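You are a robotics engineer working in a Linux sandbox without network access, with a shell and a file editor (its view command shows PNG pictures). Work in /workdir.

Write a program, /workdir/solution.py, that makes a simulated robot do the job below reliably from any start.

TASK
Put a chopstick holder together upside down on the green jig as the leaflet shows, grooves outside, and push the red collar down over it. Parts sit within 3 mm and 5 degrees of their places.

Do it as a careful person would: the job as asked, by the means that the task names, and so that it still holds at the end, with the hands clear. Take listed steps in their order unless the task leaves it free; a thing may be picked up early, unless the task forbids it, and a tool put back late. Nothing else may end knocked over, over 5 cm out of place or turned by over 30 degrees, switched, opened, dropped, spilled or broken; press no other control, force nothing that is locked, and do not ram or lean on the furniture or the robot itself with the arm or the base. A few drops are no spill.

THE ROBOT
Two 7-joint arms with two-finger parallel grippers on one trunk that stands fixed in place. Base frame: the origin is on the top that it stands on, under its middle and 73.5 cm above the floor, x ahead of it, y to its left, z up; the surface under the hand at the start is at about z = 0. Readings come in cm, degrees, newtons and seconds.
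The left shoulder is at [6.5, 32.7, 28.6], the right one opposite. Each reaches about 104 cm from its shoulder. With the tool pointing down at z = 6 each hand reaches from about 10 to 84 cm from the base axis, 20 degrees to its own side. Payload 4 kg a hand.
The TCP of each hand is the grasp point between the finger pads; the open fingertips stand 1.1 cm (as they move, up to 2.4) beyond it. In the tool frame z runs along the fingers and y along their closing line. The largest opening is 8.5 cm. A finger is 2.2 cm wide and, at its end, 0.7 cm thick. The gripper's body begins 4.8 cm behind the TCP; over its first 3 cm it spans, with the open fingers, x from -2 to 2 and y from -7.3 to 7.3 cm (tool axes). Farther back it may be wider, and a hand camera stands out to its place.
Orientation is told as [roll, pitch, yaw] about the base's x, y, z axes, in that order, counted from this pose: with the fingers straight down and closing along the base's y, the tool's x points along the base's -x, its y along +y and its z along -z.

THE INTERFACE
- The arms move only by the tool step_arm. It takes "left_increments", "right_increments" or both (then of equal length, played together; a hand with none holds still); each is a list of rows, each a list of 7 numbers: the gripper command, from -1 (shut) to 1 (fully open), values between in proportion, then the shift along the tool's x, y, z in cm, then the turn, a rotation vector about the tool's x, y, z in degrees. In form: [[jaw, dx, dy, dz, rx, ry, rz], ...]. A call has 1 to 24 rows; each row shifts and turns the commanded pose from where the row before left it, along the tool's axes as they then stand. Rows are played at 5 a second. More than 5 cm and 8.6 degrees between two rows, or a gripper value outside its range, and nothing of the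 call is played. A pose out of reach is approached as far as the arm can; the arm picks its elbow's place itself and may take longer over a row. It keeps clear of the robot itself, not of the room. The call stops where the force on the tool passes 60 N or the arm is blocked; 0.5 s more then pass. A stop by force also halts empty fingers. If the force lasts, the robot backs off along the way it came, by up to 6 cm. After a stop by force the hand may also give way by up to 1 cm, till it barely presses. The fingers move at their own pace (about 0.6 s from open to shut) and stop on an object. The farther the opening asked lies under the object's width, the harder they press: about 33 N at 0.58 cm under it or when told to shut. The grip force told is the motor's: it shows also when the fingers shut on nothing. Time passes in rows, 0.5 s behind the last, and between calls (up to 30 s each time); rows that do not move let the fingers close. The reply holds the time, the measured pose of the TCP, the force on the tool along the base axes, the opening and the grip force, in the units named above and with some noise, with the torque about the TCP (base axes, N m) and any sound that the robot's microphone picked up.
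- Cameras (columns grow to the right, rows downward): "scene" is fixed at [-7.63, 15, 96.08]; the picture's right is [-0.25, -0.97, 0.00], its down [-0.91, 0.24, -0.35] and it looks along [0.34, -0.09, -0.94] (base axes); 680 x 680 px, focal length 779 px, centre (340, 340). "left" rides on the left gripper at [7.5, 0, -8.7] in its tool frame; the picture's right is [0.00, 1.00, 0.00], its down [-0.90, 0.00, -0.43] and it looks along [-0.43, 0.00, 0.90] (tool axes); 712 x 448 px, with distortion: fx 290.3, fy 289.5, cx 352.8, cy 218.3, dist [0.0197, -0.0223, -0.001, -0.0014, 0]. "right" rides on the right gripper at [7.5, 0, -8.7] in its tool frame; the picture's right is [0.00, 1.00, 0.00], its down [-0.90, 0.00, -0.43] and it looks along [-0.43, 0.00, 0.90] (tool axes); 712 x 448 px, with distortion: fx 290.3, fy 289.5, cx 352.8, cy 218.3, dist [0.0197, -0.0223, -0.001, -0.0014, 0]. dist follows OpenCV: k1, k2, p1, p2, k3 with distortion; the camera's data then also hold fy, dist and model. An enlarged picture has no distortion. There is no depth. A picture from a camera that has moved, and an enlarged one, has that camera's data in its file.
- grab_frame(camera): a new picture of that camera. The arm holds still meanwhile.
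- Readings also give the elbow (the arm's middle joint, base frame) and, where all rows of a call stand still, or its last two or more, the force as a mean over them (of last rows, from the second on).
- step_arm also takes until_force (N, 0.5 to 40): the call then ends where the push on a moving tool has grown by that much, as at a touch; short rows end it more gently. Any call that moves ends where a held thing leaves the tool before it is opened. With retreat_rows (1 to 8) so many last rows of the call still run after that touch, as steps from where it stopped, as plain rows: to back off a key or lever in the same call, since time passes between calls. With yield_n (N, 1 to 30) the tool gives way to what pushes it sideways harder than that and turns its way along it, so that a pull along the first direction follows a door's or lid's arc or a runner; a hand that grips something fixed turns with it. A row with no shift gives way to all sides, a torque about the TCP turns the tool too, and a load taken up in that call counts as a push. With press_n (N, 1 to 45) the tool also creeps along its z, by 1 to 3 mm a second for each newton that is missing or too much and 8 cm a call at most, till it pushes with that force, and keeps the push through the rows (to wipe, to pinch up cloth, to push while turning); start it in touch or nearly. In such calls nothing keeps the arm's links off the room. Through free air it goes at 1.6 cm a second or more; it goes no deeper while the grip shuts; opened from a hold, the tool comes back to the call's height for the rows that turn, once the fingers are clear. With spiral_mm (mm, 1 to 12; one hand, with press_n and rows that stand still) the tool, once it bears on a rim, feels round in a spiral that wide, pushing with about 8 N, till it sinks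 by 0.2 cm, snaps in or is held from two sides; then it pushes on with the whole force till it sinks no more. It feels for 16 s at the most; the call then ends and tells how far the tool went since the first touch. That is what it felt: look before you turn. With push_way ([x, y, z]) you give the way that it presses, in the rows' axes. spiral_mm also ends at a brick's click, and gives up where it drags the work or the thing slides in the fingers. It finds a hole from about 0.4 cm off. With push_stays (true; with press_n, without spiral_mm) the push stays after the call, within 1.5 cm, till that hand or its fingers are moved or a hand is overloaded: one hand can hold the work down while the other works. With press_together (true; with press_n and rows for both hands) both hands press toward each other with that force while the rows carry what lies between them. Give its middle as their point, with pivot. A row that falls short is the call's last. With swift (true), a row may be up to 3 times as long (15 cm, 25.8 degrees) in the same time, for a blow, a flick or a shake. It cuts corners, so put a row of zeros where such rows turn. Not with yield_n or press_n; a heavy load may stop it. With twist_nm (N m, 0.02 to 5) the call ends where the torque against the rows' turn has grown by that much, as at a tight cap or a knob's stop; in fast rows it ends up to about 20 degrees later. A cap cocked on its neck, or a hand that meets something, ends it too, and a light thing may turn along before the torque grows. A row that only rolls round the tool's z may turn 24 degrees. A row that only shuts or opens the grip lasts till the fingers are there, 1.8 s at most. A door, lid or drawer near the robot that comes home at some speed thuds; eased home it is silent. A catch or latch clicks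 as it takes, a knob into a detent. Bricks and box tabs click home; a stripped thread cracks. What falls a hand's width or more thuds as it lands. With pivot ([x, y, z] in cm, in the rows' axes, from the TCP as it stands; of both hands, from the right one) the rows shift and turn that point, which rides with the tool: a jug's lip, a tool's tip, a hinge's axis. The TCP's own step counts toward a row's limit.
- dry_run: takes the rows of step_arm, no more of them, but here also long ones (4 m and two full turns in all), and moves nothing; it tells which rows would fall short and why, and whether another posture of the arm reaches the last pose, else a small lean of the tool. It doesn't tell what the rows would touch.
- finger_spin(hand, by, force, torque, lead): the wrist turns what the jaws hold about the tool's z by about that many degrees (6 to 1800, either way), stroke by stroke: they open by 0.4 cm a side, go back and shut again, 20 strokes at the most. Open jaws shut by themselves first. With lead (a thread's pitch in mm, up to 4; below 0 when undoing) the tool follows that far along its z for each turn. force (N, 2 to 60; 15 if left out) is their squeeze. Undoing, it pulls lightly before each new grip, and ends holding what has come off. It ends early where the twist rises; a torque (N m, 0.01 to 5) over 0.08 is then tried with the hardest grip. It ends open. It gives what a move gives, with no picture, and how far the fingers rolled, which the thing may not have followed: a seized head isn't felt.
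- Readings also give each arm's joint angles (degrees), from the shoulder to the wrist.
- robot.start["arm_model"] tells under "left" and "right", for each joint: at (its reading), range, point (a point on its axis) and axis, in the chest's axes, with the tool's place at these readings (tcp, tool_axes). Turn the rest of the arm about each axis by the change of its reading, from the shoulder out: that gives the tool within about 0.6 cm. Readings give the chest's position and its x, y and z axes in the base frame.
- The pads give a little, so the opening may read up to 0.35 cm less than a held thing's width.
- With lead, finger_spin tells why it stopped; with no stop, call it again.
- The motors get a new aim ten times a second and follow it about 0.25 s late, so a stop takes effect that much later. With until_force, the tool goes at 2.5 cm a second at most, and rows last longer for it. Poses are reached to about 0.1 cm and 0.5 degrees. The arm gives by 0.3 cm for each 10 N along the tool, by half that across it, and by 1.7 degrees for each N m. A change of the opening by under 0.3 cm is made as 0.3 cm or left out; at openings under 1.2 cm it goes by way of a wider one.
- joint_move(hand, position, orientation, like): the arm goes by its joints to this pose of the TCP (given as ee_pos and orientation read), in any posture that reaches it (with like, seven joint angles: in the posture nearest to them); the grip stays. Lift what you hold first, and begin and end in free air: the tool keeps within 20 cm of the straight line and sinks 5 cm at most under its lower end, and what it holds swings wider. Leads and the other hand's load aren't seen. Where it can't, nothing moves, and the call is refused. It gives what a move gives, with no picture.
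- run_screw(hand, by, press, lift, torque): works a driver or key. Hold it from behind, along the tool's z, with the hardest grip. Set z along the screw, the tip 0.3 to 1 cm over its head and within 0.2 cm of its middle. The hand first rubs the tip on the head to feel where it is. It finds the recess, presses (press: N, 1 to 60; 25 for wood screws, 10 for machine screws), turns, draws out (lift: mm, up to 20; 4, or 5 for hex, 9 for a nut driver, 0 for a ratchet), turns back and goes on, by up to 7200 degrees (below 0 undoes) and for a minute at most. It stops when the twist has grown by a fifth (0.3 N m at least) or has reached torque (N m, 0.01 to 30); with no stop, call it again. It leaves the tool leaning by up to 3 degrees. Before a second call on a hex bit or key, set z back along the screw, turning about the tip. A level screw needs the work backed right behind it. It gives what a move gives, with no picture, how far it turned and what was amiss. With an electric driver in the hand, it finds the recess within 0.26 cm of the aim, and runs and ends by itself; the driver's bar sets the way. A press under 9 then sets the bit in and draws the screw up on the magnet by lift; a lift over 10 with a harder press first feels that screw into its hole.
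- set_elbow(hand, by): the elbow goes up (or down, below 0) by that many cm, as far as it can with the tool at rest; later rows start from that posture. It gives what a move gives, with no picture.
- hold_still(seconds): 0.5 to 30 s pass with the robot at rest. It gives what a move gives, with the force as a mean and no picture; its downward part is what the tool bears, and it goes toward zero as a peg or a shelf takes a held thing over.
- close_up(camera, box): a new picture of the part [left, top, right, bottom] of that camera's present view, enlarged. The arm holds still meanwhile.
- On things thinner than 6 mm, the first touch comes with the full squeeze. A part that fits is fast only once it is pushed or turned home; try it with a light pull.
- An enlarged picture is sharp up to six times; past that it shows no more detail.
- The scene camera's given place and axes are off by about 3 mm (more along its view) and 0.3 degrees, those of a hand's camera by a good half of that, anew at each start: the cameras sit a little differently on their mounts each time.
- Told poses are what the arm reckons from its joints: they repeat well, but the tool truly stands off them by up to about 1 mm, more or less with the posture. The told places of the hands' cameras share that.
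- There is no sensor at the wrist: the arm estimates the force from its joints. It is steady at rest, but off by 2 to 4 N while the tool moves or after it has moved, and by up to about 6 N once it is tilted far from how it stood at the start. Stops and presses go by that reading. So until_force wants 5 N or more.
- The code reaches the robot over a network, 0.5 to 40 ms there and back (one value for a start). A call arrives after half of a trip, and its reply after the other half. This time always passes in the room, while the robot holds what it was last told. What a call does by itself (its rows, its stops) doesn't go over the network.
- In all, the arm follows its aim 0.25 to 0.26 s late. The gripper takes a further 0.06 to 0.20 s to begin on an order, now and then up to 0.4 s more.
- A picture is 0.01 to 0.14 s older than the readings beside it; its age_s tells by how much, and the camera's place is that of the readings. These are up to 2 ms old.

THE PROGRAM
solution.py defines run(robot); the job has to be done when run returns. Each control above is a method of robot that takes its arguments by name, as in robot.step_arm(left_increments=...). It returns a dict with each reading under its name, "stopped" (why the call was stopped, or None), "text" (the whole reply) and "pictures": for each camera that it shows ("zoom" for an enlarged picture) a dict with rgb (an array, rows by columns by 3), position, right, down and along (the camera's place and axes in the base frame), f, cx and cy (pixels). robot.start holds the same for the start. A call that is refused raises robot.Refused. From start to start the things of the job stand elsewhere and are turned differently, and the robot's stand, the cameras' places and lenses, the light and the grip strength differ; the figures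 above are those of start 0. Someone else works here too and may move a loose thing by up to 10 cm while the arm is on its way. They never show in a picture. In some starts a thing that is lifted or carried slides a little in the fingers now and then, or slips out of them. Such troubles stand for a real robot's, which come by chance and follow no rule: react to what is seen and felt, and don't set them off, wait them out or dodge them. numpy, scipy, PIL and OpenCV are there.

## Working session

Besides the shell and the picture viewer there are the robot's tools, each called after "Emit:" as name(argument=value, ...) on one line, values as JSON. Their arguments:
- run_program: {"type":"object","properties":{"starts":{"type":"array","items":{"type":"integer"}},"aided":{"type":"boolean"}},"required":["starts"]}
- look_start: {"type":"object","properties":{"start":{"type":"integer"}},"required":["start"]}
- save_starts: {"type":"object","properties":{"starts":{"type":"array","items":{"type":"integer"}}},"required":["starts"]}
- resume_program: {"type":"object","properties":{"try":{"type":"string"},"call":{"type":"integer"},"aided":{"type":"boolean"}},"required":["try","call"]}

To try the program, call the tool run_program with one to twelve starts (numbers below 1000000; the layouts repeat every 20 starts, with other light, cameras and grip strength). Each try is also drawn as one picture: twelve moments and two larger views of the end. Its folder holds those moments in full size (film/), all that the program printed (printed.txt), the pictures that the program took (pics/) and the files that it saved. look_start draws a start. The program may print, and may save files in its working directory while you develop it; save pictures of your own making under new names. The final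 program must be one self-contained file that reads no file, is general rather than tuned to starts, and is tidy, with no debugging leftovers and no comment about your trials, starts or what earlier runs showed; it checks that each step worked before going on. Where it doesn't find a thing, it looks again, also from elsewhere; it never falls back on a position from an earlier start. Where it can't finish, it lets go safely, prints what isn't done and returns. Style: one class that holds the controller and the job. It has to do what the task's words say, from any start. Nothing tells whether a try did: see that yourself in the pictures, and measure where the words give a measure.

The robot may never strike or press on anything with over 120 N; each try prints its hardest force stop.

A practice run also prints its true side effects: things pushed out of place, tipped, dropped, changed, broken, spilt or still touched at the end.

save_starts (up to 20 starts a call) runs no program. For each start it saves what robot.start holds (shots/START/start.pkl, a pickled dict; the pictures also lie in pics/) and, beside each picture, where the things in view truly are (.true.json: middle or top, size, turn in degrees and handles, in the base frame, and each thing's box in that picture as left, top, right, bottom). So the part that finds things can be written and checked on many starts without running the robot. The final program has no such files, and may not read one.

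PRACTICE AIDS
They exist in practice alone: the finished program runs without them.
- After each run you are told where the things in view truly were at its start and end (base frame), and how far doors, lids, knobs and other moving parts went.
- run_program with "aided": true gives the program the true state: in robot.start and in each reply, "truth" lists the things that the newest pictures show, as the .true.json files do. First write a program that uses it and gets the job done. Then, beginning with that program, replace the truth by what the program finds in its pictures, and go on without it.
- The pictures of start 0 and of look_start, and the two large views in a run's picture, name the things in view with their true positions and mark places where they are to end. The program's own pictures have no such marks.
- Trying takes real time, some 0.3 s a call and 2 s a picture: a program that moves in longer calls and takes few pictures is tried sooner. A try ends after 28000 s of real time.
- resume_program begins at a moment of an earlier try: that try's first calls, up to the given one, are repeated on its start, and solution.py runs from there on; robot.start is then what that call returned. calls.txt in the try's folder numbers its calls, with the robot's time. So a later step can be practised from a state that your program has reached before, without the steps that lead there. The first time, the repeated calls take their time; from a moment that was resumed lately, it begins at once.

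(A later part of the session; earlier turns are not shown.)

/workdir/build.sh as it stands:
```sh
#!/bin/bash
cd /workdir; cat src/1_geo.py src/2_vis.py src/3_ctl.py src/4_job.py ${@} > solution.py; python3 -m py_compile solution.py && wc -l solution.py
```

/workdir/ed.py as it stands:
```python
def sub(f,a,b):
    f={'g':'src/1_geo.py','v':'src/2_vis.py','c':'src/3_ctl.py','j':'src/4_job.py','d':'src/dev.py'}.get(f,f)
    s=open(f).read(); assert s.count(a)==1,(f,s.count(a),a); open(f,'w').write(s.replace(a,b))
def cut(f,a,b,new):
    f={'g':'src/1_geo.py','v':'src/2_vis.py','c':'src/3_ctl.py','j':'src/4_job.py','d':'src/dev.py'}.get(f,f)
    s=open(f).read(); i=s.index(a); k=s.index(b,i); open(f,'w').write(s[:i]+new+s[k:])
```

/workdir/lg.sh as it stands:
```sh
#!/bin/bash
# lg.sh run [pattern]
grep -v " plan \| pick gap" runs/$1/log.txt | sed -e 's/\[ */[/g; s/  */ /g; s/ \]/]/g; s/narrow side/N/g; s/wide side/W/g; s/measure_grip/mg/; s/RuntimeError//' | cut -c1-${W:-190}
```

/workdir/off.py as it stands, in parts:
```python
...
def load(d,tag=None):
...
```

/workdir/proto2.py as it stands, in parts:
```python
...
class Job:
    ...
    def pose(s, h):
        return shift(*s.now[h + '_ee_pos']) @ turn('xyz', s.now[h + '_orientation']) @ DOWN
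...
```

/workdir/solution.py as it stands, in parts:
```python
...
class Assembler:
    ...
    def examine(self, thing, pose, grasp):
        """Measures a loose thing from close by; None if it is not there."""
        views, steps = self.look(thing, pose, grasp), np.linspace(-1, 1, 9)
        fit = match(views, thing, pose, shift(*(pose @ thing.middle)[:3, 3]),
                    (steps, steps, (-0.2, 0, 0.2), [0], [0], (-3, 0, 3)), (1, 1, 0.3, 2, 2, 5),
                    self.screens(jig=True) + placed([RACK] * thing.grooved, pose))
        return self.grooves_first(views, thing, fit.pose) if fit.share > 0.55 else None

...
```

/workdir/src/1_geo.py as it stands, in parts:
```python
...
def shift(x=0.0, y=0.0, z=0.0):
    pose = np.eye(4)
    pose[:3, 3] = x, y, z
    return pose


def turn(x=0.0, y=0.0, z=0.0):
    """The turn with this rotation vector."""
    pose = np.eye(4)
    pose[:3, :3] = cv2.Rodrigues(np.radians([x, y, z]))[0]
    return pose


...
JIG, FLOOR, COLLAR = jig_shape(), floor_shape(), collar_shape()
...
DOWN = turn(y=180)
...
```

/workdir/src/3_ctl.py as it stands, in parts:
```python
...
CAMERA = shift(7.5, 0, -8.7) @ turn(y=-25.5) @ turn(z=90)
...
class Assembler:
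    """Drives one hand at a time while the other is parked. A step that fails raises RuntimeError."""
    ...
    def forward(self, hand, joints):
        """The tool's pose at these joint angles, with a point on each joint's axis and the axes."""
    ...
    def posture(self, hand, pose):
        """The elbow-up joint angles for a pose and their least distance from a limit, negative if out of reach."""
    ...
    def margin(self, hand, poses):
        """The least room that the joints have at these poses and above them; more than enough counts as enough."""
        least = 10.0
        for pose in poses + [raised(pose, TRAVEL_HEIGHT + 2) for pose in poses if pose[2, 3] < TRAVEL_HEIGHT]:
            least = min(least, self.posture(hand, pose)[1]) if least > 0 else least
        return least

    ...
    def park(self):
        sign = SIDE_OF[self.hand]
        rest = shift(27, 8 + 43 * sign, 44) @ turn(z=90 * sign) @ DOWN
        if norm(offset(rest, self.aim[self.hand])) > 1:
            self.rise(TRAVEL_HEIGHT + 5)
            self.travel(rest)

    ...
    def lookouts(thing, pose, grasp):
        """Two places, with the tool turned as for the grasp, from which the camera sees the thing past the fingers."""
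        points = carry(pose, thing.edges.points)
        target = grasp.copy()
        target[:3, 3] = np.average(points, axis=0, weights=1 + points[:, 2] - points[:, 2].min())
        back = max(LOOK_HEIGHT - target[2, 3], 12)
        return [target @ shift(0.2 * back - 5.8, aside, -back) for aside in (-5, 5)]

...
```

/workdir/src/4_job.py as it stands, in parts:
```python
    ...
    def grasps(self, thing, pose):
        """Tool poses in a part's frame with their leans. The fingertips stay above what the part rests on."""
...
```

View /workdir/runs/013_start38/film.png

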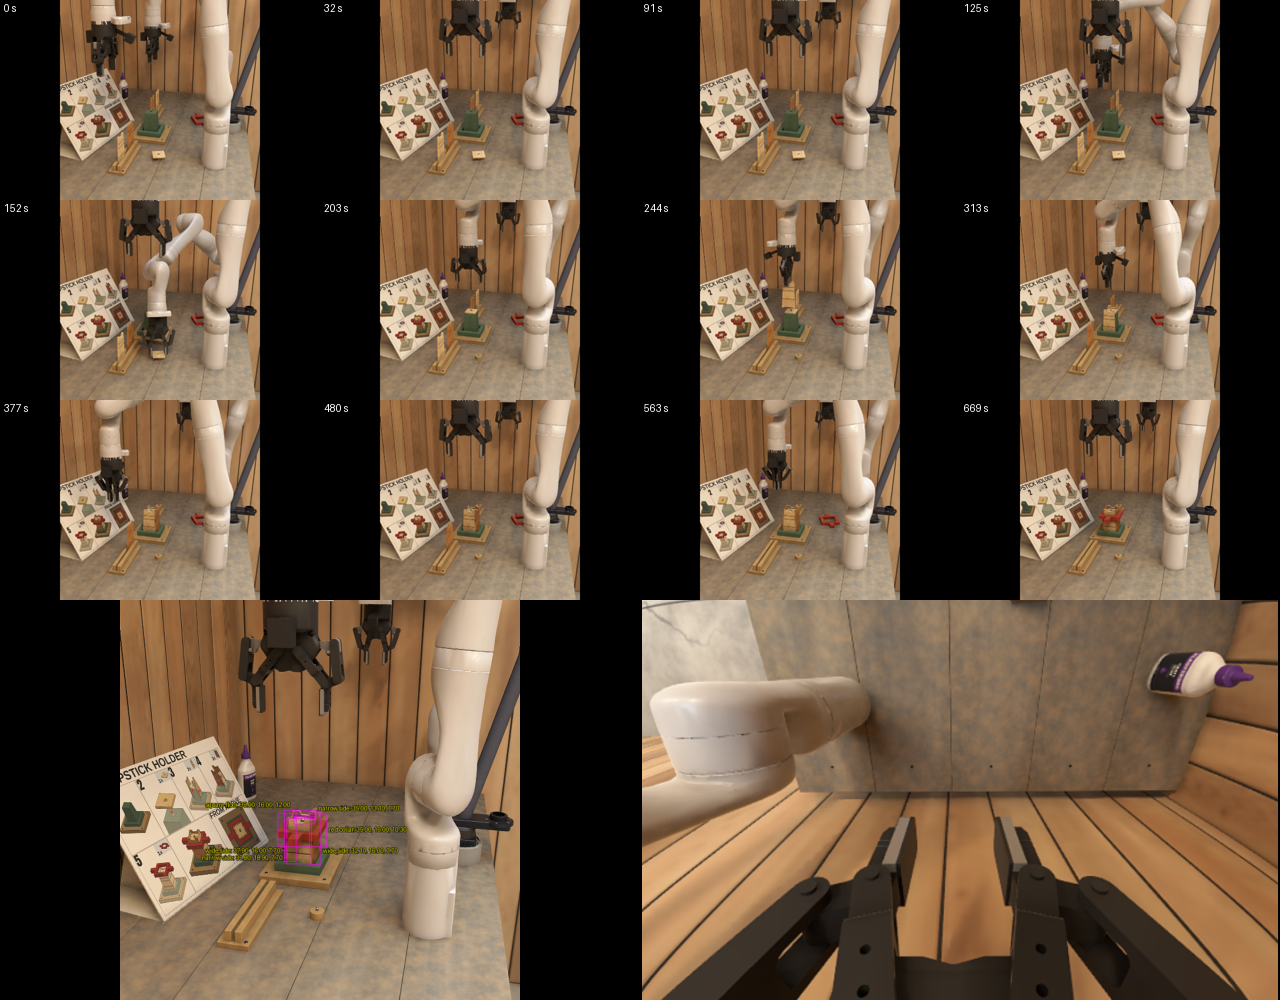

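```bash
cd /workdir
cp solution.py keep_013.py; cat > ev.sh <<'E'
#!/bin/bash
for d in runs/$1_start*; do r=$(basename $d); o=$(W=400 ./lg.sh $r | grep "stop\|!!\|snd\|examine.*None None\|examine.* None (\|[0-9]\] ok=False\|Traceback" | sed -e 's/stopped[^:]*: the held thing.*/LEFT/; s/stopped[^:]*: the force on the tool changed.*/TOUCH/; s/ TRUE.*//' | grep -v "slipped out\|snd.*thud" | cut -c1-120); [ -n "$o" ] && echo "== ${r#*start}" && echo "$o"; done; true
E
chmod +x ev.sh
```

```text
(no output)
```

Emit:
run_program(starts=[43,44,45,46,47,48,49,50,51,52,54,55], aided=true)

```text
start 43: the program ran to its end; ended at 480 s after 268 calls; force stops 0; side effects: none; picture: runs/014_start43/film.png
truly, at the start (base frame, cm): wide side middle [34.0, 18.0, 7.1], turned -90.0 degrees; narrow side middle [34.0, 28.5, 7.1], turned -90.0 degrees; wide side middle [34.0, -16.0, 7.1], turned -90.0 degrees; narrow side middle [34.0, -26.5, 7.1], turned -90.0 degrees; square floor middle [22.0, 20.0, 1.9], turned -70.0 degrees; red collar middle [18.8, -16.9, 0.8], turned -16.0 degrees; leaflet middle [52.9, -10.3, 13.3], turned -89.0 degrees; g clamp middle [59.0, 48.0, 1.3], turned -70.0 degrees
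truly, at the end (base frame, cm): wide side middle [32.9, 1.0, 7.7], turned 90.0 degrees; narrow side middle [30.0, 3.9, 7.7], turned 180.0 degrees; wide side middle [27.1, 1.0, 7.7], turned -90.0 degrees; narrow side middle [30.0, -1.9, 7.7], turned 0.0 degrees; square floor middle [30.0, 1.0, 12.0], turned -90.0 degrees; red collar middle [30.0, 1.0, 10.3], turned -90.0 degrees
The holder is put together and the collar is pushed down.
[]

start 44: the program ran to its end; ended at 587 s after 344 calls; force stops 0; side effects: none; picture: runs/014_start44/film.png
truly, at the start (base frame, cm): wide side middle [39.0, 28.0, 7.1], turned -90.0 degrees; narrow side middle [39.0, 38.5, 7.1], turned -90.0 degrees; wide side middle [39.0, -6.0, 7.1], turned -90.0 degrees; narrow side middle [39.0, -16.5, 7.1], turned -90.0 degrees; square floor middle [27.0, 30.0, 1.9], turned -70.0 degrees; red collar middle [25.0, -20.8, 0.8], turned -81.0 degrees; g clamp middle [64.0, 58.0, 1.3], turned -70.0 degrees; leaflet middle [61.3, 12.8, 13.3], turned -87.0 degrees
truly, at the end (base frame, cm): wide side middle [37.9, 11.0, 7.7], turned 90.0 degrees; narrow side middle [35.0, 13.9, 7.7], turned 180.0 degrees; wide side middle [32.1, 11.0, 7.7], turned -90.0 degrees; narrow side middle [35.0, 8.0, 7.7], turned 0.0 degrees; square floor middle [35.0, 11.0, 12.0], turned -90.0 degrees; red collar middle [35.0, 11.0, 10.3], turned -90.0 degrees
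The holder is put together and the collar is pushed down.
['fingers met something on their way']

start 45: the program ran to its end; ended at 498 s after 293 calls; force stops 0; side effects: none; picture: runs/014_start45/film.png
truly, at the start (base frame, cm): wide side middle [34.0, 18.0, 7.1], turned -90.0 degrees; narrow side middle [34.0, 28.5, 7.1], turned -90.0 degrees; wide side middle [34.0, -16.0, 7.1], turned -90.0 degrees; narrow side middle [34.0, -26.5, 7.1], turned -90.0 degrees; square floor middle [22.0, 20.0, 1.9], turned -70.0 degrees; red collar middle [6.3, -17.4, 0.8], turned 107.0 degrees; leaflet middle [55.1, 4.7, 13.3], turned -105.0 degrees
truly, at the end (base frame, cm): wide side middle [32.9, 1.0, 7.7], turned 90.0 degrees; narrow side middle [30.0, 3.9, 7.7], turned -180.0 degrees; wide side middle [27.1, 1.0, 7.7], turned -90.0 degrees; narrow side middle [30.0, -1.9, 7.7], turned 0.0 degrees; square floor middle [30.0, 1.0, 12.0], turned -90.0 degrees; red collar middle [30.0, 1.0, 10.4], turned 90.0 degrees
The holder is put together and the collar is pushed down.
[]

start 46: the program ran to its end; ended at 777 s after 391 calls; force stops 0; side effects: none; picture: runs/014_start46/film.png
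truly, at the start (base frame, cm): wide side middle [39.0, 23.0, 7.1], turned -90.0 degrees; narrow side middle [39.0, 33.5, 7.1], turned -90.0 degrees; wide side middle [39.0, -11.0, 7.1], turned -90.0 degrees; narrow side middle [39.0, -21.5, 7.1], turned -90.0 degrees; square floor middle [27.0, 25.0, 1.9], turned -70.0 degrees; red collar middle [24.9, -25.3, 0.8], turned 176.0 degrees; leaflet middle [57.5, 3.4, 13.3], turned -84.0 degrees; g clamp middle [64.0, 53.0, 1.3], turned -70.0 degrees
truly, at the end (base frame, cm): wide side middle [32.1, 6.0, 7.7], turned -90.0 degrees; narrow side middle [35.0, 8.9, 7.7], turned 180.0 degrees; wide side middle [21.5, -6.3, 0.3], turned 87.0 degrees; narrow side middle [35.0, 2.8, 7.7], turned 0.0 degrees; square floor middle [35.0, 6.0, 12.0], turned -90.0 degrees; red collar middle [24.9, -25.3, 0.8], turned 176.0 degrees
Not done: the far wide side, the collar (no wide side is to be seen).
['wide side slipped out of fingers', 'no wide side is to be seen', 'no wide side is to be seen', 'no wide side is to be seen', 'no wide side is to be seen', 'no wide side is to be seen', 'no wide side is to be seen', 'no wide side is to be seen']

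start 47: the program ran to its end; ended at 476 s after 269 calls; force stops 0; side effects: none; picture: runs/014_start47/film.png
truly, at the start (base frame, cm): wide side middle [39.0, 18.0, 7.1], turned -90.0 degrees; narrow side middle [39.0, 28.5, 7.1], turned -90.0 degrees; wide side middle [39.0, -16.0, 7.1], turned -90.0 degrees; narrow side middle [39.0, -26.5, 7.1], turned -90.0 degrees; square floor middle [27.0, 20.0, 1.9], turned -70.0 degrees; red collar middle [19.2, -16.7, 0.8], turned 73.0 degrees; leaflet middle [60.5, 3.7, 13.3], turned -79.0 degrees
truly, at the end (base frame, cm): wide side middle [37.9, 1.0, 7.7], turned 90.0 degrees; narrow side middle [35.0, 3.9, 7.7], turned 180.0 degrees; wide side middle [32.1, 1.0, 7.7], turned -90.0 degrees; narrow side middle [35.0, -1.9, 7.7], turned 0.0 degrees; square floor middle [35.0, 1.0, 12.0], turned -90.0 degrees; red collar middle [35.0, 1.0, 10.3], turned 90.0 degrees
The holder is put together and the collar is pushed down.
[]

start 48: the program ran to its end; ended at 711 s after 382 calls; force stops 0; side effects: none; picture: runs/014_start48/film.png
truly, at the start (base frame, cm): wide side middle [39.0, 23.0, 7.1], turned -90.0 degrees; narrow side middle [39.0, 33.5, 7.1], turned -90.0 degrees; wide side middle [39.0, -11.0, 7.1], turned -90.0 degrees; narrow side middle [39.0, -21.5, 7.1], turned -90.0 degrees; square floor middle [27.0, 25.0, 1.9], turned -70.0 degrees; red collar middle [24.0, -27.1, 0.8], turned 46.0 degrees; leaflet middle [55.3, 11.8, 13.3], turned -93.0 degrees; g clamp middle [64.0, 53.0, 1.3], turned -70.0 degrees
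truly, at the end (base frame, cm): wide side middle [38.0, 6.0, 7.7], turned 90.0 degrees; narrow side middle [35.0, 8.9, 7.7], turned -180.0 degrees; wide side middle [32.0, 6.0, 7.7], turned -90.0 degrees; narrow side middle [35.0, 2.8, 7.7], turned 0.0 degrees; square floor middle [34.9, 6.0, 12.0], turned -90.0 degrees; red collar middle [24.0, -27.1, 0.8], turned 46.0 degrees
Not done: the collar (it found no way there; nothing moved).
['it found no way there; nothing mov', 'it found no way there; nothing mov', 'it found no way there; nothing mov', 'it found no way there; nothing mov', 'it found no way there; nothing mov', 'it found no way there; nothing mov', 'it found no way there; nothing mov']

start 49: the program ran to its end; ended at 491 s after 279 calls; force stops 0; side effects: none; picture: runs/014_start49/film.png
truly, at the start (base frame, cm): wide side middle [39.0, 23.0, 7.1], turned -90.0 degrees; narrow side middle [39.0, 33.5, 7.1], turned -90.0 degrees; wide side middle [39.0, -11.0, 7.1], turned -90.0 degrees; narrow side middle [39.0, -21.5, 7.1], turned -90.0 degrees; square floor middle [27.0, 25.0, 1.9], turned -70.0 degrees; red collar middle [15.8, -2.0, 0.8], turned -63.0 degrees; leaflet middle [59.5, 16.8, 13.3], turned -94.0 degrees; g clamp middle [64.0, 53.0, 1.3], turned -70.0 degrees
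truly, at the end (base frame, cm): wide side middle [37.9, 6.0, 7.7], turned 90.0 degrees; narrow side middle [35.0, 8.9, 7.7], turned 180.0 degrees; wide side middle [32.1, 6.0, 7.7], turned -90.0 degrees; narrow side middle [35.0, 3.1, 7.7], turned 0.0 degrees; square floor middle [35.0, 6.0, 12.0], turned -90.0 degrees; red collar middle [35.0, 6.0, 10.4], turned -90.0 degrees
The holder is put together and the collar is pushed down.
[]

start 50: the program ran to its end; ended at 508 s after 309 calls; force stops 0; side effects: none; picture: runs/014_start50/film.png
truly, at the start (base frame, cm): wide side middle [39.0, 33.0, 7.1], turned -90.0 degrees; narrow side middle [39.0, 43.5, 7.1], turned -90.0 degrees; wide side middle [39.0, -1.0, 7.1], turned -90.0 degrees; narrow side middle [39.0, -11.5, 7.1], turned -90.0 degrees; square floor middle [27.0, 35.0, 1.9], turned -70.0 degrees; red collar middle [21.4, -7.8, 0.8], turned 118.0 degrees; leaflet middle [56.8, 25.8, 13.3], turned -94.0 degrees
truly, at the end (base frame, cm): wide side middle [37.9, 16.0, 7.7], turned 90.0 degrees; narrow side middle [35.0, 18.9, 7.7], turned 180.0 degrees; wide side middle [32.1, 16.0, 7.7], turned -90.0 degrees; narrow side middle [35.0, 13.1, 7.7], turned 0.0 degrees; square floor middle [35.0, 16.0, 12.0], turned -90.0 degrees; red collar middle [35.0, 16.0, 10.4], turned 90.0 degrees
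The holder is put together and the collar is pushed down.
[]

start 51: the program did not end by itself; ended at 128 s after 55 calls; force stops 0; side effects: hj floor is still touched; picture: runs/014_start51/film.png
truly, at the start (base frame, cm): wide side middle [39.0, 13.0, 7.1], turned -90.0 degrees; narrow side middle [39.0, 23.5, 7.1], turned -90.0 degrees; wide side middle [39.0, -21.0, 7.1], turned -90.0 degrees; narrow side middle [39.0, -31.5, 7.1], turned -90.0 degrees; square floor middle [27.0, 15.0, 1.9], turned -70.0 degrees; red collar middle [12.1, -18.0, 0.8], turned -126.0 degrees; leaflet middle [59.1, -5.8, 13.3], turned -87.0 degrees
truly, at the end (base frame, cm): wide side middle [39.0, 13.0, 7.1], turned -90.0 degrees; narrow side middle [39.0, 23.5, 7.1], turned -90.0 degrees; wide side middle [39.0, -21.0, 7.1], turned -90.0 degrees; narrow side middle [39.0, -31.5, 7.1], turned -90.0 degrees; square floor middle [27.0, 15.0, 1.9], turned -70.0 degrees; red collar middle [12.1, -18.0, 0.8], turned -126.0 degrees; leaflet middle [59.1, -5.8, 13.3], turned -87.0 degrees

start 52: the program ran to its end; ended at 745 s after 420 calls; force stops 0; side effects: none; picture: runs/014_start52/film.png
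truly, at the start (base frame, cm): wide side middle [39.0, 23.0, 7.1], turned -90.0 degrees; narrow side middle [39.0, 33.5, 7.1], turned -90.0 degrees; wide side middle [39.0, -11.0, 7.1], turned -90.0 degrees; narrow side middle [39.0, -21.5, 7.1], turned -90.0 degrees; square floor middle [27.0, 25.0, 1.9], turned -70.0 degrees; red collar middle [21.8, -27.4, 0.8], turned -24.0 degrees; leaflet middle [55.4, 1.2, 13.3], turned -86.0 degrees; g clamp middle [64.0, 53.0, 1.3], turned -70.0 degrees
truly, at the end (base frame, cm): wide side middle [37.9, 5.9, 7.7], turned 90.0 degrees; narrow side middle [35.0, 9.0, 7.7], turned -180.0 degrees; wide side middle [32.0, 5.9, 7.7], turned -91.0 degrees; narrow side middle [35.0, 2.8, 7.7], turned 0.0 degrees; square floor middle [34.9, 6.0, 12.0], turned -90.0 degrees; red collar middle [21.8, -27.4, 0.8], turned -24.0 degrees
Not done: the collar (it found no way there; nothing moved).
['left hand did not reach its pose', 'it found no way there; nothing mov', 'it found no way there; nothing mov', 'it found no way there; nothing mov', 'it found no way there; nothing mov', 'it found no way there; nothing mov', 'it found no way there; nothing mov']

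start 54: the program ran to its end; ended at 568 s after 320 calls; force stops 0; side effects: none; picture: runs/014_start54/film.png
truly, at the start (base frame, cm): wide side middle [29.0, 23.0, 7.1], turned -90.0 degrees; narrow side middle [29.0, 33.5, 7.1], turned -90.0 degrees; wide side middle [29.0, -11.0, 7.1], turned -90.0 degrees; narrow side middle [29.0, -21.5, 7.1], turned -90.0 degrees; square floor middle [17.0, 25.0, 1.9], turned -70.0 degrees; red collar middle [17.9, -13.6, 0.8], turned 75.0 degrees; leaflet middle [53.5, 17.1, 13.3], turned -95.0 degrees; g clamp middle [54.0, 53.0, 1.3], turned -70.0 degrees
truly, at the end (base frame, cm): wide side middle [27.9, 6.0, 7.7], turned 90.0 degrees; narrow side middle [25.0, 8.9, 7.7], turned 180.0 degrees; wide side middle [22.1, 6.0, 7.7], turned -90.0 degrees; narrow side middle [25.0, 3.1, 7.7], turned 0.0 degrees; square floor middle [25.0, 6.0, 12.0], turned -90.0 degrees; red collar middle [25.0, 6.0, 10.3], turned 90.0 degrees
The holder is put together and the collar is pushed down.
['it found no way there; nothing mov']

start 55: the program ran to its end; ended at 501 s after 279 calls; force stops 0; side effects: none; picture: runs/014_start55/film.png
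truly, at the start (base frame, cm): wide side middle [39.0, 23.0, 7.1], turned -90.0 degrees; narrow side middle [39.0, 33.5, 7.1], turned -90.0 degrees; wide side middle [39.0, -11.0, 7.1], turned -90.0 degrees; narrow side middle [39.0, -21.5, 7.1], turned -90.0 degrees; square floor middle [27.0, 25.0, 1.9], turned -70.0 degrees; red collar middle [27.8, -13.4, 0.8], turned 111.0 degrees; leaflet middle [56.4, 10.0, 13.3], turned -98.0 degrees; g clamp middle [64.0, 53.0, 1.3], turned -70.0 degrees
truly, at the end (base frame, cm): wide side middle [37.9, 6.0, 7.7], turned 90.0 degrees; narrow side middle [35.0, 8.9, 7.7], turned 180.0 degrees; wide side middle [32.1, 6.0, 7.7], turned -90.0 degrees; narrow side middle [35.0, 3.1, 7.7], turned 0.0 degrees; square floor middle [35.0, 6.0, 12.0], turned -90.0 degrees; red collar middle [35.0, 6.0, 10.3], turned 90.0 degrees
The holder is put together and the collar is pushed down.
[]
```

```bash
cd /workdir; ./ev.sh 014 | awk '!s[substr($0,index($0,"mount"))]++ || !/mount/' | head -50; cat runs/014_start51/printed.txt | tail -5; tail -3 runs/014_start51/calls.txt | cut -c1-300; tail -3 runs/014_start51/log.txt | cut -c1-200; ls runs/014_start51; grep -n "joint_move" runs/014_start48/calls.txt | tail -4 | cut -c1-330; grep " plan " runs/014_start48/log.txt | tail -3
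```

```text
== 44
232 405s v40-42 l inspect W 0.9 [0.03 -0.04 0.2 -5.49 -0.4 0.19] ok=False
 stop 269 pick [24.14, -14.34, 3.74] [-1.4, 0.0, 0.9] TOUCH
 !! 269 446.0 mount/pick ('the fingers met something on their way to the collar')
== 45
195 360s v34-36 r inspect W 0.83 [-0.01 -0.04 0.34 -5.46 -0.06 0.11] ok=False
== 46
 !! 259 492.6 mount/fetch ('no W is to be seen')
 !! 388 772.4 mount (RuntimeError('no W is to be seen'))
== 48
 !! 241 438.0 mount/fetch/examine/travel Refused('it found no way there; nothing moved')
 !! 380 710.0 mount (Refused('it found no way there; nothing moved'))
== 50
201 362s v35-37 l inspect W 0.76 [0.1 -0.09 0.26 4.9 -0.61 -0.08] ok=False
== 52
 stop 69 set_floor/lower [35.06, 6.05, 14.26] [-1.2, -1.7, 2.3] TOUCH
251 440s v44-46 l inspect W 0.84 [0.08 -0.02 0.19 -5.5 -0.53 0.15] ok=False
 !! 279 472.7 mount/fetch/examine/travel ('the left hand did not reach its pose')
== 54
 !! 142 287.6 mount/pick/travel Refused('it found no way there; nothing moved')
53 123.7 s step_arm
54 126.0 s step_arm
55 127.7 s step_arm
28 59s v8-8 l plan ('floor', 'right', 0) 16.0
50 119s v12-14 r examine floor 0.69 [ 0.05  0.03 -0.13 -0.72 -0.63 -0.46] None TRUE [-8.1  18.97  1.9 ] y-70.0 t0 err [ 0.1   0.04 -0.09]
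50 119s v14-14 r plan ('floor', 'right', 0) 17.0
calls.txt
film
film.png
log.txt
pics
printed.txt
solution.py
361:361 688.2 s joint_move
363:363 693.6 s joint_move
366:366 698.0 s joint_move
372:372 708.6 s joint_move
323 596s v64-64 r plan ('collar', 'left', 4) 13.1
354 664s v72-72 r plan ('collar', 'left', 4) 13.1
376 701s v77-77 r plan ('collar', 'left', 4) 13.1
```

```bash
cd /workdir && cat /sys/fs/cgroup/memory.events /sys/fs/cgroup/memory.peak /sys/fs/cgroup/memory.max 2>&1 | tr '\n' ' '; dmesg 2>/dev/null | tail -3; df -h /workdir | tail -1; du -sh runs; echo; ./lg.sh 014_start46 | sed -n '/W 0/,$p' | head -9; grep -B1 -A4 "LEFT\|left the tool" runs/014_start46/log.txt | cut -c1-150|head -8; sed -n 205,228p runs/014_start46/calls.txt | tr '\n' ';'; echo; ./lg.sh 014_start44 | grep -A1 "collar" | grep -v take_ | head -8;  ./lg.sh 014_start54 | grep -B2 '!!'
```

```text
cat: /sys/fs/cgroup/memory.events: No such file or directory cat: /sys/fs/cgroup/memory.peak: No such file or directory cat: /sys/fs/cgroup/memory.max: No such file or directory /dev/vda        252G  3.2G   79G   4% /
1.7G	runs

179 347s v34-36 r examine W 0.86 [0.06 0.17 -0.2 0.71 0.12 -179.93] (0.02, 0.11) TRUE [4.04 -16.99 7.1] y-90.0 t0 err [0.01 0.03 -0.11]
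 !! 189 369.3 mount/set_side/bring/travel ('the W slipped out of the fingers')
197 376s v36-38 r inspect W 0.41 None ok=False 
225 438s v46-46 l take_stock wide[39. 23. 7.]0.73 coll[25. -25. 1.]0.92
232 454s v46-48 l examine W 0.8 [-0.04 0.02 -0.06 0.65 0.31 179.92] (0.02, 0.09) TRUE [3.99 17.04 7.1] y-90.0 t0 err [0.05 -0.03 -0.11]
245 479s v48-49 l mg 0.96 moved 0.14 total [-0.12 0.03 0.04 -0.03 0.26 0.02] TRUE [-3.91 0.04 11.7] y-90.0 t3 err [-0.03 -0.09 -0.17]
259 493s v49-51 l inspect W 0.84 [-0.01 -0.03 -0.07 -0.11 -0.1 -0.12] ok=True TRUE [-2.91 0.04 7.7] y-90.0 t3 err [0. -0. -0.08]
 !! 259 492.6 mount/fetch ('no W is to be seen')
279 531s v56-56 r take_stock coll[25. -25. 1.]0.92
205 387.9 s grab_frame;206 390.9 s step_arm;207 391.9 s hold_still;208 392.0 s grab_frame;209 394.1 s step_arm;210 395.2 s hold_still;211 395.2 s grab_frame;212 398.2 s joint_move;213 399.7 s step_arm;214 415.0 s joint_move;215 416.0 s hold_still;216 416.0 s grab_frame;217 417.5 s step_arm;218 418.5 s hold_still;219 418.6 s grab_frame;220 434.6 s joint_move;221 435.6 s hold_still;222 435.7 s grab_frame;223 437.2 s step_arm;224 438.2 s hold_still;225 438.3 s grab_frame;226 450.2 s joint_move;227 451.0 s step_arm;228 452.0 s hold_still;
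265 440s v45-47 l examine collar 0.97 [-0.2 -0.46 0.04 -0.26 -0.32 -0.11] (0.02, 0.1) TRUE [-10.09 -31.88 0.8] y-81.0 t0 err [0.11 0.08 -0.11]
 stop 269 pick [24.14, -14.34, 3.74] [-1.4, 0.0, 0.9] stopped in row 8 (left hand): the force on the tool changed by as much
 !! 269 446.0 mount/pick ('the fingers met something on their way to the collar')
278 458s v47-49 l inspect collar 0.21 None ok=False 
313 536s v57-59 r examine collar 0.95 [-0.13 0.04 -0.04 0.17 0.11 -0.09] (0.02, 0.1) TRUE [-16.98 -24.89 0.8] y-83.0 t0 err [-0.11 -0.01 -0.12]
324 553s v59-60 r mg 1.0 moved 0.19 total [0.06 -0.03 -0.02 0.09 0.46 -0.3] TRUE [0.12 -0.09 17.] y-90.0 t0 err [0.02 0.04 -0.05]
--
342 572s v61-63 r inspect collar 0.99 [0.01 0.01 -0.13 -0.11 0.01 0.07] ok=True TRUE [0.02 0.01 10.3] y-90.0 t0 err [-0.02 -0.01 -0.03]
132 276s v26-28 l inspect N 0.93 [0.07 0. -0.17 0.17 -0.21 -0.02] ok=True TRUE [0.12 2.98 7.7] y180.0 t3 err [-0.09 0.01 -0.17]
140 287s v28-30 l examine N 0.9 [-0.17 0.26 -0.06 0.65 0.05 179.69] (0.01, 0.24) TRUE [4.12 -27.52 7.1] y-90.0 t0 err [-0.09 0.04 -0.1]
 !! 142 287.6 mount/pick/travel Refused('it found no way there; nothing moved')
```

View /workdir/runs/014_start46/film.png

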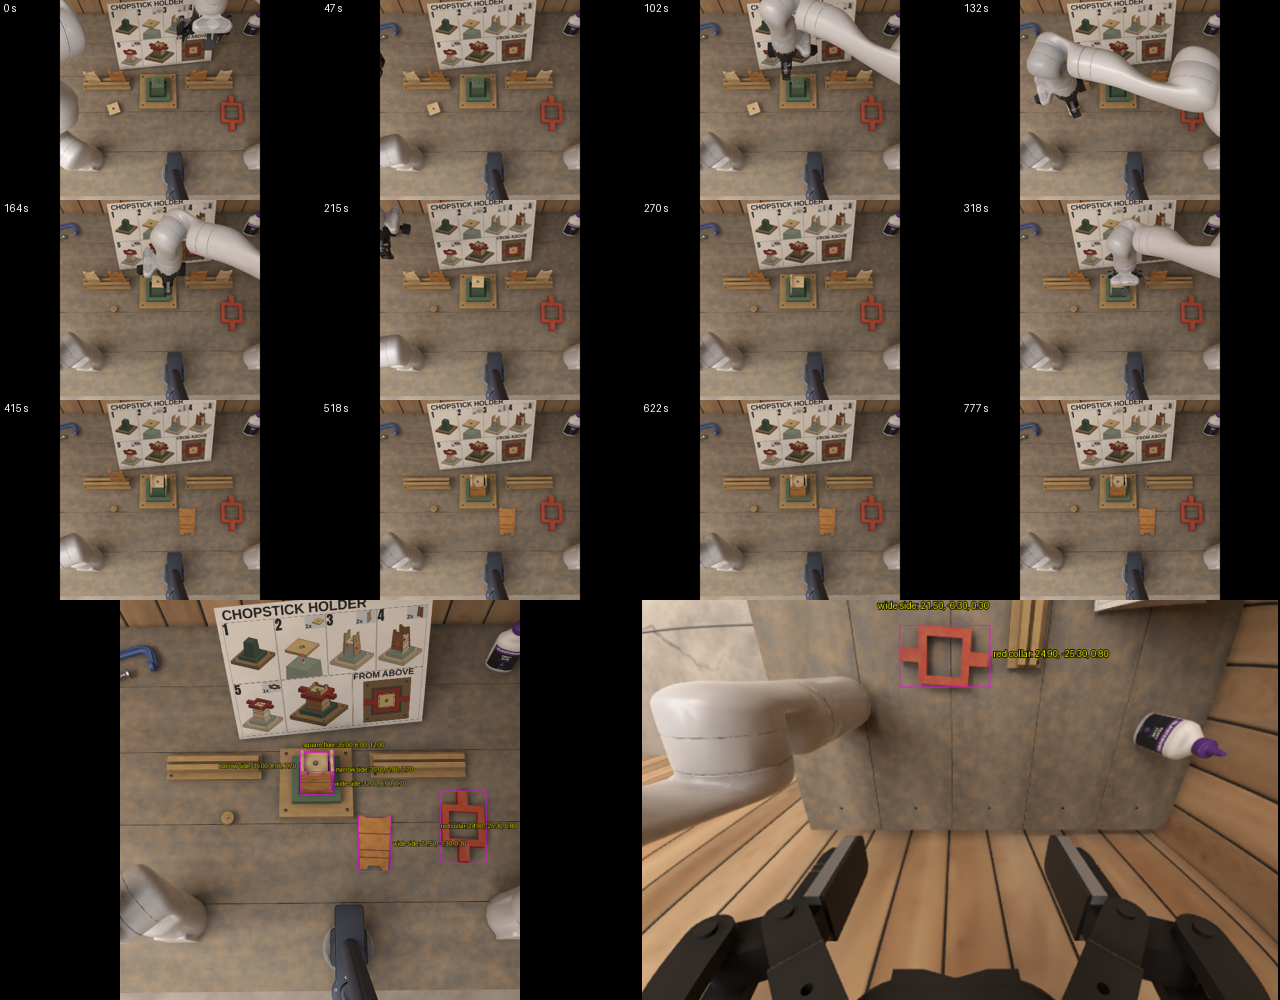

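```bash
cd /workdir && ls shots | head -3; cat > t9.py <<'E'
from off import *
st=pickle.load(open(sorted(glob.glob('shots/*/start.pkl'))[0],'rb'))
class R: start=st
j=Assembler(R)
print(np.array(st['arm_model']['right']['range']).T)
if __name__=='__main__':
  for z in (2.5,19,27):
    print(z,[ (r,j.posture('right',shift(6+r,-33,z)@turn(z=90)@DOWN)[0][[1,3,5]].round().astype(int).tolist()) for r in (14,18,22,26,30)])
  for c,yaw in (((24,-27.1),46),((21.8,-27.4),-24),((24.9,-25.3),176),((20,-27),100),((6.3,-17.4),107)):
    j.jig=shift(35,6); pose=shift(*c)@turn(z=yaw); out=[]
    for n,(g,lean) in enumerate(j.grasps(COLLAR,pose)):
        p=pose@g; out.append(round(j.margin('right',[p]+j.lookouts(COLLAR,pose,p))))
    print(c,out)
E
python3 t9.py
```

```text
0
1
10
[[-175. -126. -175.    2. -175. -117. -175.]
 [ 175.  126.  175.  145.  175.  117.  175.]]
2.5 [(14, [34, 164, -18]), (18, [31, 156, -7]), (22, [30, 148, 1]), (26, [31, 141, 8]), (30, [33, 134, 13])]
19 [(14, [-15, 143, 52]), (18, [-8, 138, 50]), (22, [-2, 133, 49]), (26, [3, 128, 49]), (30, [8, 122, 50])]
27 [(14, [-22, 130, 72]), (18, [-16, 126, 69]), (22, [-10, 122, 67]), (26, [-4, 118, 66]), (30, [2, 112, 66])]
(24, -27.1) [2, -19, -6, -90, 3, -28, -14, -5, 1, -90, -22, 2, -1, -90]
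(21.8, -27.4) [-4, -21, -11, -16, 4, -24, -17, -9, 5, -24, -24, -3, 3, -20]
(24.9, -25.3) [-17, 4, -90, -3, -25, 2, -2, -11, -90, 0, 5, -19, -90, -1]
(20, -27) [-11, -16, -15, -17, -6, -13, -17, -15, 0, -9, -17, -11, 1, -4]
(6.3, -17.4) [-4, -31, -12, -90, -5, -90, -22, -10, -1, -90, -90, -3, -2, -90]
```

```bash
cd /workdir && cat > src/dev_room.py <<'E'

def run(robot):
    j = Assembler(robot); j.hand = 'left'
    q = np.array([60, 10, 0, 75, 0, 20, 0.])
    q[0] = 75
    pose = j.forward('left', q)[0]
    angles = Rotation.from_matrix((pose @ DOWN)[:3, :3]).as_euler('xyz', degrees=True)
    r = robot.joint_move(hand='left', position=pose[:3, 3].tolist(), orientation=angles.tolist(), like=q.tolist())
    robot.grab_frame(camera='left')
E
cat > t10.py <<'E'
from t9 import *
for q in ([60,10,0,75,0,20,0],[0,10,0,75,0,20,0],[0,20,0,95,90,100,0],[0,20,0,95,-90,100,0],[0,20,0,95,90,100,90]):
    p=j.forward('left',np.array(q,float))[0]; print(q,p[:3,3],p[:3,2],(p@CAMERA)[:3,2],(p@CAMERA)[:3,1])
for q in ([0,-25,0,55,0,115,0],[0,-50,0,105,0,110,0],[0,-35,0,75,0,115,0]):
    p,pts,ax=j.forward('right',np.array(q,float)); print(q,p[:3,3],p[:3,2],pts[[3,5]])
print(j.posture('right',shift(27,-35,44)@turn(z=-90)@DOWN))
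E
python3 t10.py
```

```text
[[-175. -126. -175.    2. -175. -117. -175.]
 [ 175.  126.  175.  145.  175.  117.  175.]]
[60, 10, 0, 75, 0, 20, 0] [ 40.14 -26.4   64.75] [ 0.48 -0.84 -0.26] [ 0.38 -0.66 -0.65] [-0.32  0.56 -0.76]
[0, 10, 0, 75, 0, 20, 0] [74.52 32.86 64.75] [ 0.97 -0.   -0.26] [ 0.76 -0.   -0.65] [-0.65 -0.   -0.76]
[0, 20, 0, 95, 90, 100, 0] [43.99 63.38 57.09] [-0.16  0.98  0.07] [-0.53  0.81  0.25] [-0.74 -0.58  0.34]
[0, 20, 0, 95, -90, 100, 0] [44.01  2.42 57.16] [-0.16 -0.98  0.07] [-0.53 -0.81  0.25] [-0.74  0.58  0.34]
[0, 20, 0, 95, 90, 100, 90] [44.   63.38 57.09] [-0.16  0.98  0.07] [0.04 0.89 0.46] [ 0.45 -0.42  0.79]
[0, -25, 0, 55, 0, 115, 0] [ 21.69 -32.86  68.6 ] [ 0.57  0.   -0.82] [[-11.78 -33.53  66.73]
 [  3.94 -32.88  93.95]]
[0, -50, 0, 105, 0, 110, 0] [  7.53 -32.86  43.78] [ 0.26  0.   -0.97] [[-26.23 -33.53  55.64]
 [ -0.48 -32.88  73.67]]
[0, -35, 0, 75, 0, 115, 0] [ 15.15 -32.86  59.09] [ 0.42  0.   -0.91] [[-18.13 -33.53  63.06]
 [  2.07 -32.88  87.14]]
(array([ -5.81, -13.56,   0.  ,  93.57,   0.  ,  99.98,  95.81]), np.float64(8.439264168031343))
```

```bash
cd /workdir && cat > src/dev_room.py <<'E'

def run(robot):
    j = Assembler(robot); j.hand = 'right'; j.park()
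    q = np.array([25, 20, 0, 85, -90, 100, 0.])
    pose = j.forward('left', q)[0]
    angles = Rotation.from_matrix((pose @ DOWN)[:3, :3]).as_euler('xyz', degrees=True)
    r = robot.joint_move(hand='left', position=pose[:3, 3].tolist(), orientation=angles.tolist(), like=q.tolist())
    cv2.imwrite('room.png', np.rot90(robot.grab_frame(camera='left')['pictures']['left']['rgb'][..., ::-1]))
E
./build.sh src/dev_room.py
```

```text
1011 solution.py
```

Emit:
run_program(starts=[0,8,11,12,18], aided=true)

```text
start 0: the program ran to its end; ended at 10 s after 3 calls; force stops 0; side effects: none; picture: runs/015_start0/film.png
truly, at the start (base frame, cm): wide side middle [34.0, 18.0, 7.1], turned -90.0 degrees; narrow side middle [34.0, 28.5, 7.1], turned -90.0 degrees; wide side middle [34.0, -16.0, 7.1], turned -90.0 degrees; narrow side middle [34.0, -26.5, 7.1], turned -90.0 degrees; square floor middle [22.0, 20.0, 1.9], turned -70.0 degrees; red collar middle [6.5, -13.1, 0.8], turned 19.0 degrees; leaflet middle [50.4, -6.7, 13.3], turned -93.0 degrees; g clamp middle [59.0, 48.0, 1.3], turned -70.0 degrees
truly, at the end (base frame, cm): wide side middle [34.0, 18.0, 7.1], turned -90.0 degrees; narrow side middle [34.0, 28.5, 7.1], turned -90.0 degrees; wide side middle [34.0, -16.0, 7.1], turned -90.0 degrees; narrow side middle [34.0, -26.5, 7.1], turned -90.0 degrees; square floor middle [22.0, 20.0, 1.9], turned -70.0 degrees; red collar middle [6.5, -13.1, 0.8], turned 19.0 degrees

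start 8: the program ran to its end; ended at 12 s after 3 calls; force stops 0; side effects: none; picture: runs/015_start8/film.png
truly, at the start (base frame, cm): wide side middle [39.0, 23.0, 7.1], turned -90.0 degrees; narrow side middle [39.0, 33.5, 7.1], turned -90.0 degrees; wide side middle [39.0, -11.0, 7.1], turned -90.0 degrees; narrow side middle [39.0, -21.5, 7.1], turned -90.0 degrees; square floor middle [27.0, 25.0, 1.9], turned -70.0 degrees; red collar middle [24.0, -27.1, 0.8], turned 46.0 degrees; g clamp middle [64.0, 53.0, 1.3], turned -70.0 degrees; leaflet middle [55.3, 11.8, 13.3], turned -93.0 degrees
truly, at the end (base frame, cm): wide side middle [39.0, 23.0, 7.1], turned -90.0 degrees; narrow side middle [39.0, 33.5, 7.1], turned -90.0 degrees; wide side middle [39.0, -11.0, 7.1], turned -90.0 degrees; narrow side middle [39.0, -21.5, 7.1], turned -90.0 degrees; square floor middle [27.0, 25.0, 1.9], turned -70.0 degrees; red collar middle [24.0, -27.1, 0.8], turned 46.0 degrees

start 11: the program ran to its end; ended at 12 s after 3 calls; force stops 0; side effects: none; picture: runs/015_start11/film.png
truly, at the start (base frame, cm): wide side middle [39.0, 13.0, 7.1], turned -90.0 degrees; narrow side middle [39.0, 23.5, 7.1], turned -90.0 degrees; wide side middle [39.0, -21.0, 7.1], turned -90.0 degrees; narrow side middle [39.0, -31.5, 7.1], turned -90.0 degrees; square floor middle [27.0, 15.0, 1.9], turned -70.0 degrees; red collar middle [12.1, -18.0, 0.8], turned -126.0 degrees; leaflet middle [59.1, -5.8, 13.3], turned -87.0 degrees
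truly, at the end (base frame, cm): wide side middle [39.0, 13.0, 7.1], turned -90.0 degrees; narrow side middle [39.0, 23.5, 7.1], turned -90.0 degrees; wide side middle [39.0, -21.0, 7.1], turned -90.0 degrees; narrow side middle [39.0, -31.5, 7.1], turned -90.0 degrees; square floor middle [27.0, 15.0, 1.9], turned -70.0 degrees; red collar middle [12.1, -18.0, 0.8], turned -126.0 degrees

start 12: the program ran to its end; ended at 12 s after 3 calls; force stops 0; side effects: none; picture: runs/015_start12/film.png
truly, at the start (base frame, cm): wide side middle [39.0, 23.0, 7.1], turned -90.0 degrees; narrow side middle [39.0, 33.5, 7.1], turned -90.0 degrees; wide side middle [39.0, -11.0, 7.1], turned -90.0 degrees; narrow side middle [39.0, -21.5, 7.1], turned -90.0 degrees; square floor middle [27.0, 25.0, 1.9], turned -70.0 degrees; red collar middle [21.8, -27.4, 0.8], turned -24.0 degrees; leaflet middle [55.4, 1.2, 13.3], turned -86.0 degrees
truly, at the end (base frame, cm): wide side middle [39.0, 23.0, 7.1], turned -90.0 degrees; narrow side middle [39.0, 33.5, 7.1], turned -90.0 degrees; wide side middle [39.0, -11.0, 7.1], turned -90.0 degrees; narrow side middle [39.0, -21.5, 7.1], turned -90.0 degrees; square floor middle [27.0, 25.0, 1.9], turned -70.0 degrees; red collar middle [21.8, -27.4, 0.8], turned -24.0 degrees

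start 18: the program ran to its end; ended at 11 s after 3 calls; force stops 0; side effects: none; picture: runs/015_start18/film.png
truly, at the start (base frame, cm): wide side middle [39.0, 33.0, 7.1], turned -90.0 degrees; narrow side middle [39.0, 43.5, 7.1], turned -90.0 degrees; wide side middle [39.0, -1.0, 7.1], turned -90.0 degrees; narrow side middle [39.0, -11.5, 7.1], turned -90.0 degrees; square floor middle [27.0, 35.0, 1.9], turned -70.0 degrees; red collar middle [14.0, -5.5, 0.8], turned 113.0 degrees; leaflet middle [60.7, 21.9, 13.3], turned -100.0 degrees
truly, at the end (base frame, cm): wide side middle [39.0, 33.0, 7.1], turned -90.0 degrees; narrow side middle [39.0, 43.5, 7.1], turned -90.0 degrees; wide side middle [39.0, -1.0, 7.1], turned -90.0 degrees; narrow side middle [39.0, -11.5, 7.1], turned -90.0 degrees; square floor middle [27.0, 35.0, 1.9], turned -70.0 degrees; red collar middle [14.0, -5.5, 0.8], turned 113.0 degrees
```

```bash
cd /workdir && python3 -c "
import cv2,glob,numpy as np
cv2.imwrite('v/a.png',cv2.resize(np.hstack([cv2.imread(f) for f in sorted(glob.glob('runs/015_*/room.png'))]),None,fx=.7,fy=.7,interpolation=cv2.INTER_AREA))"
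```

```text
(no output)
```

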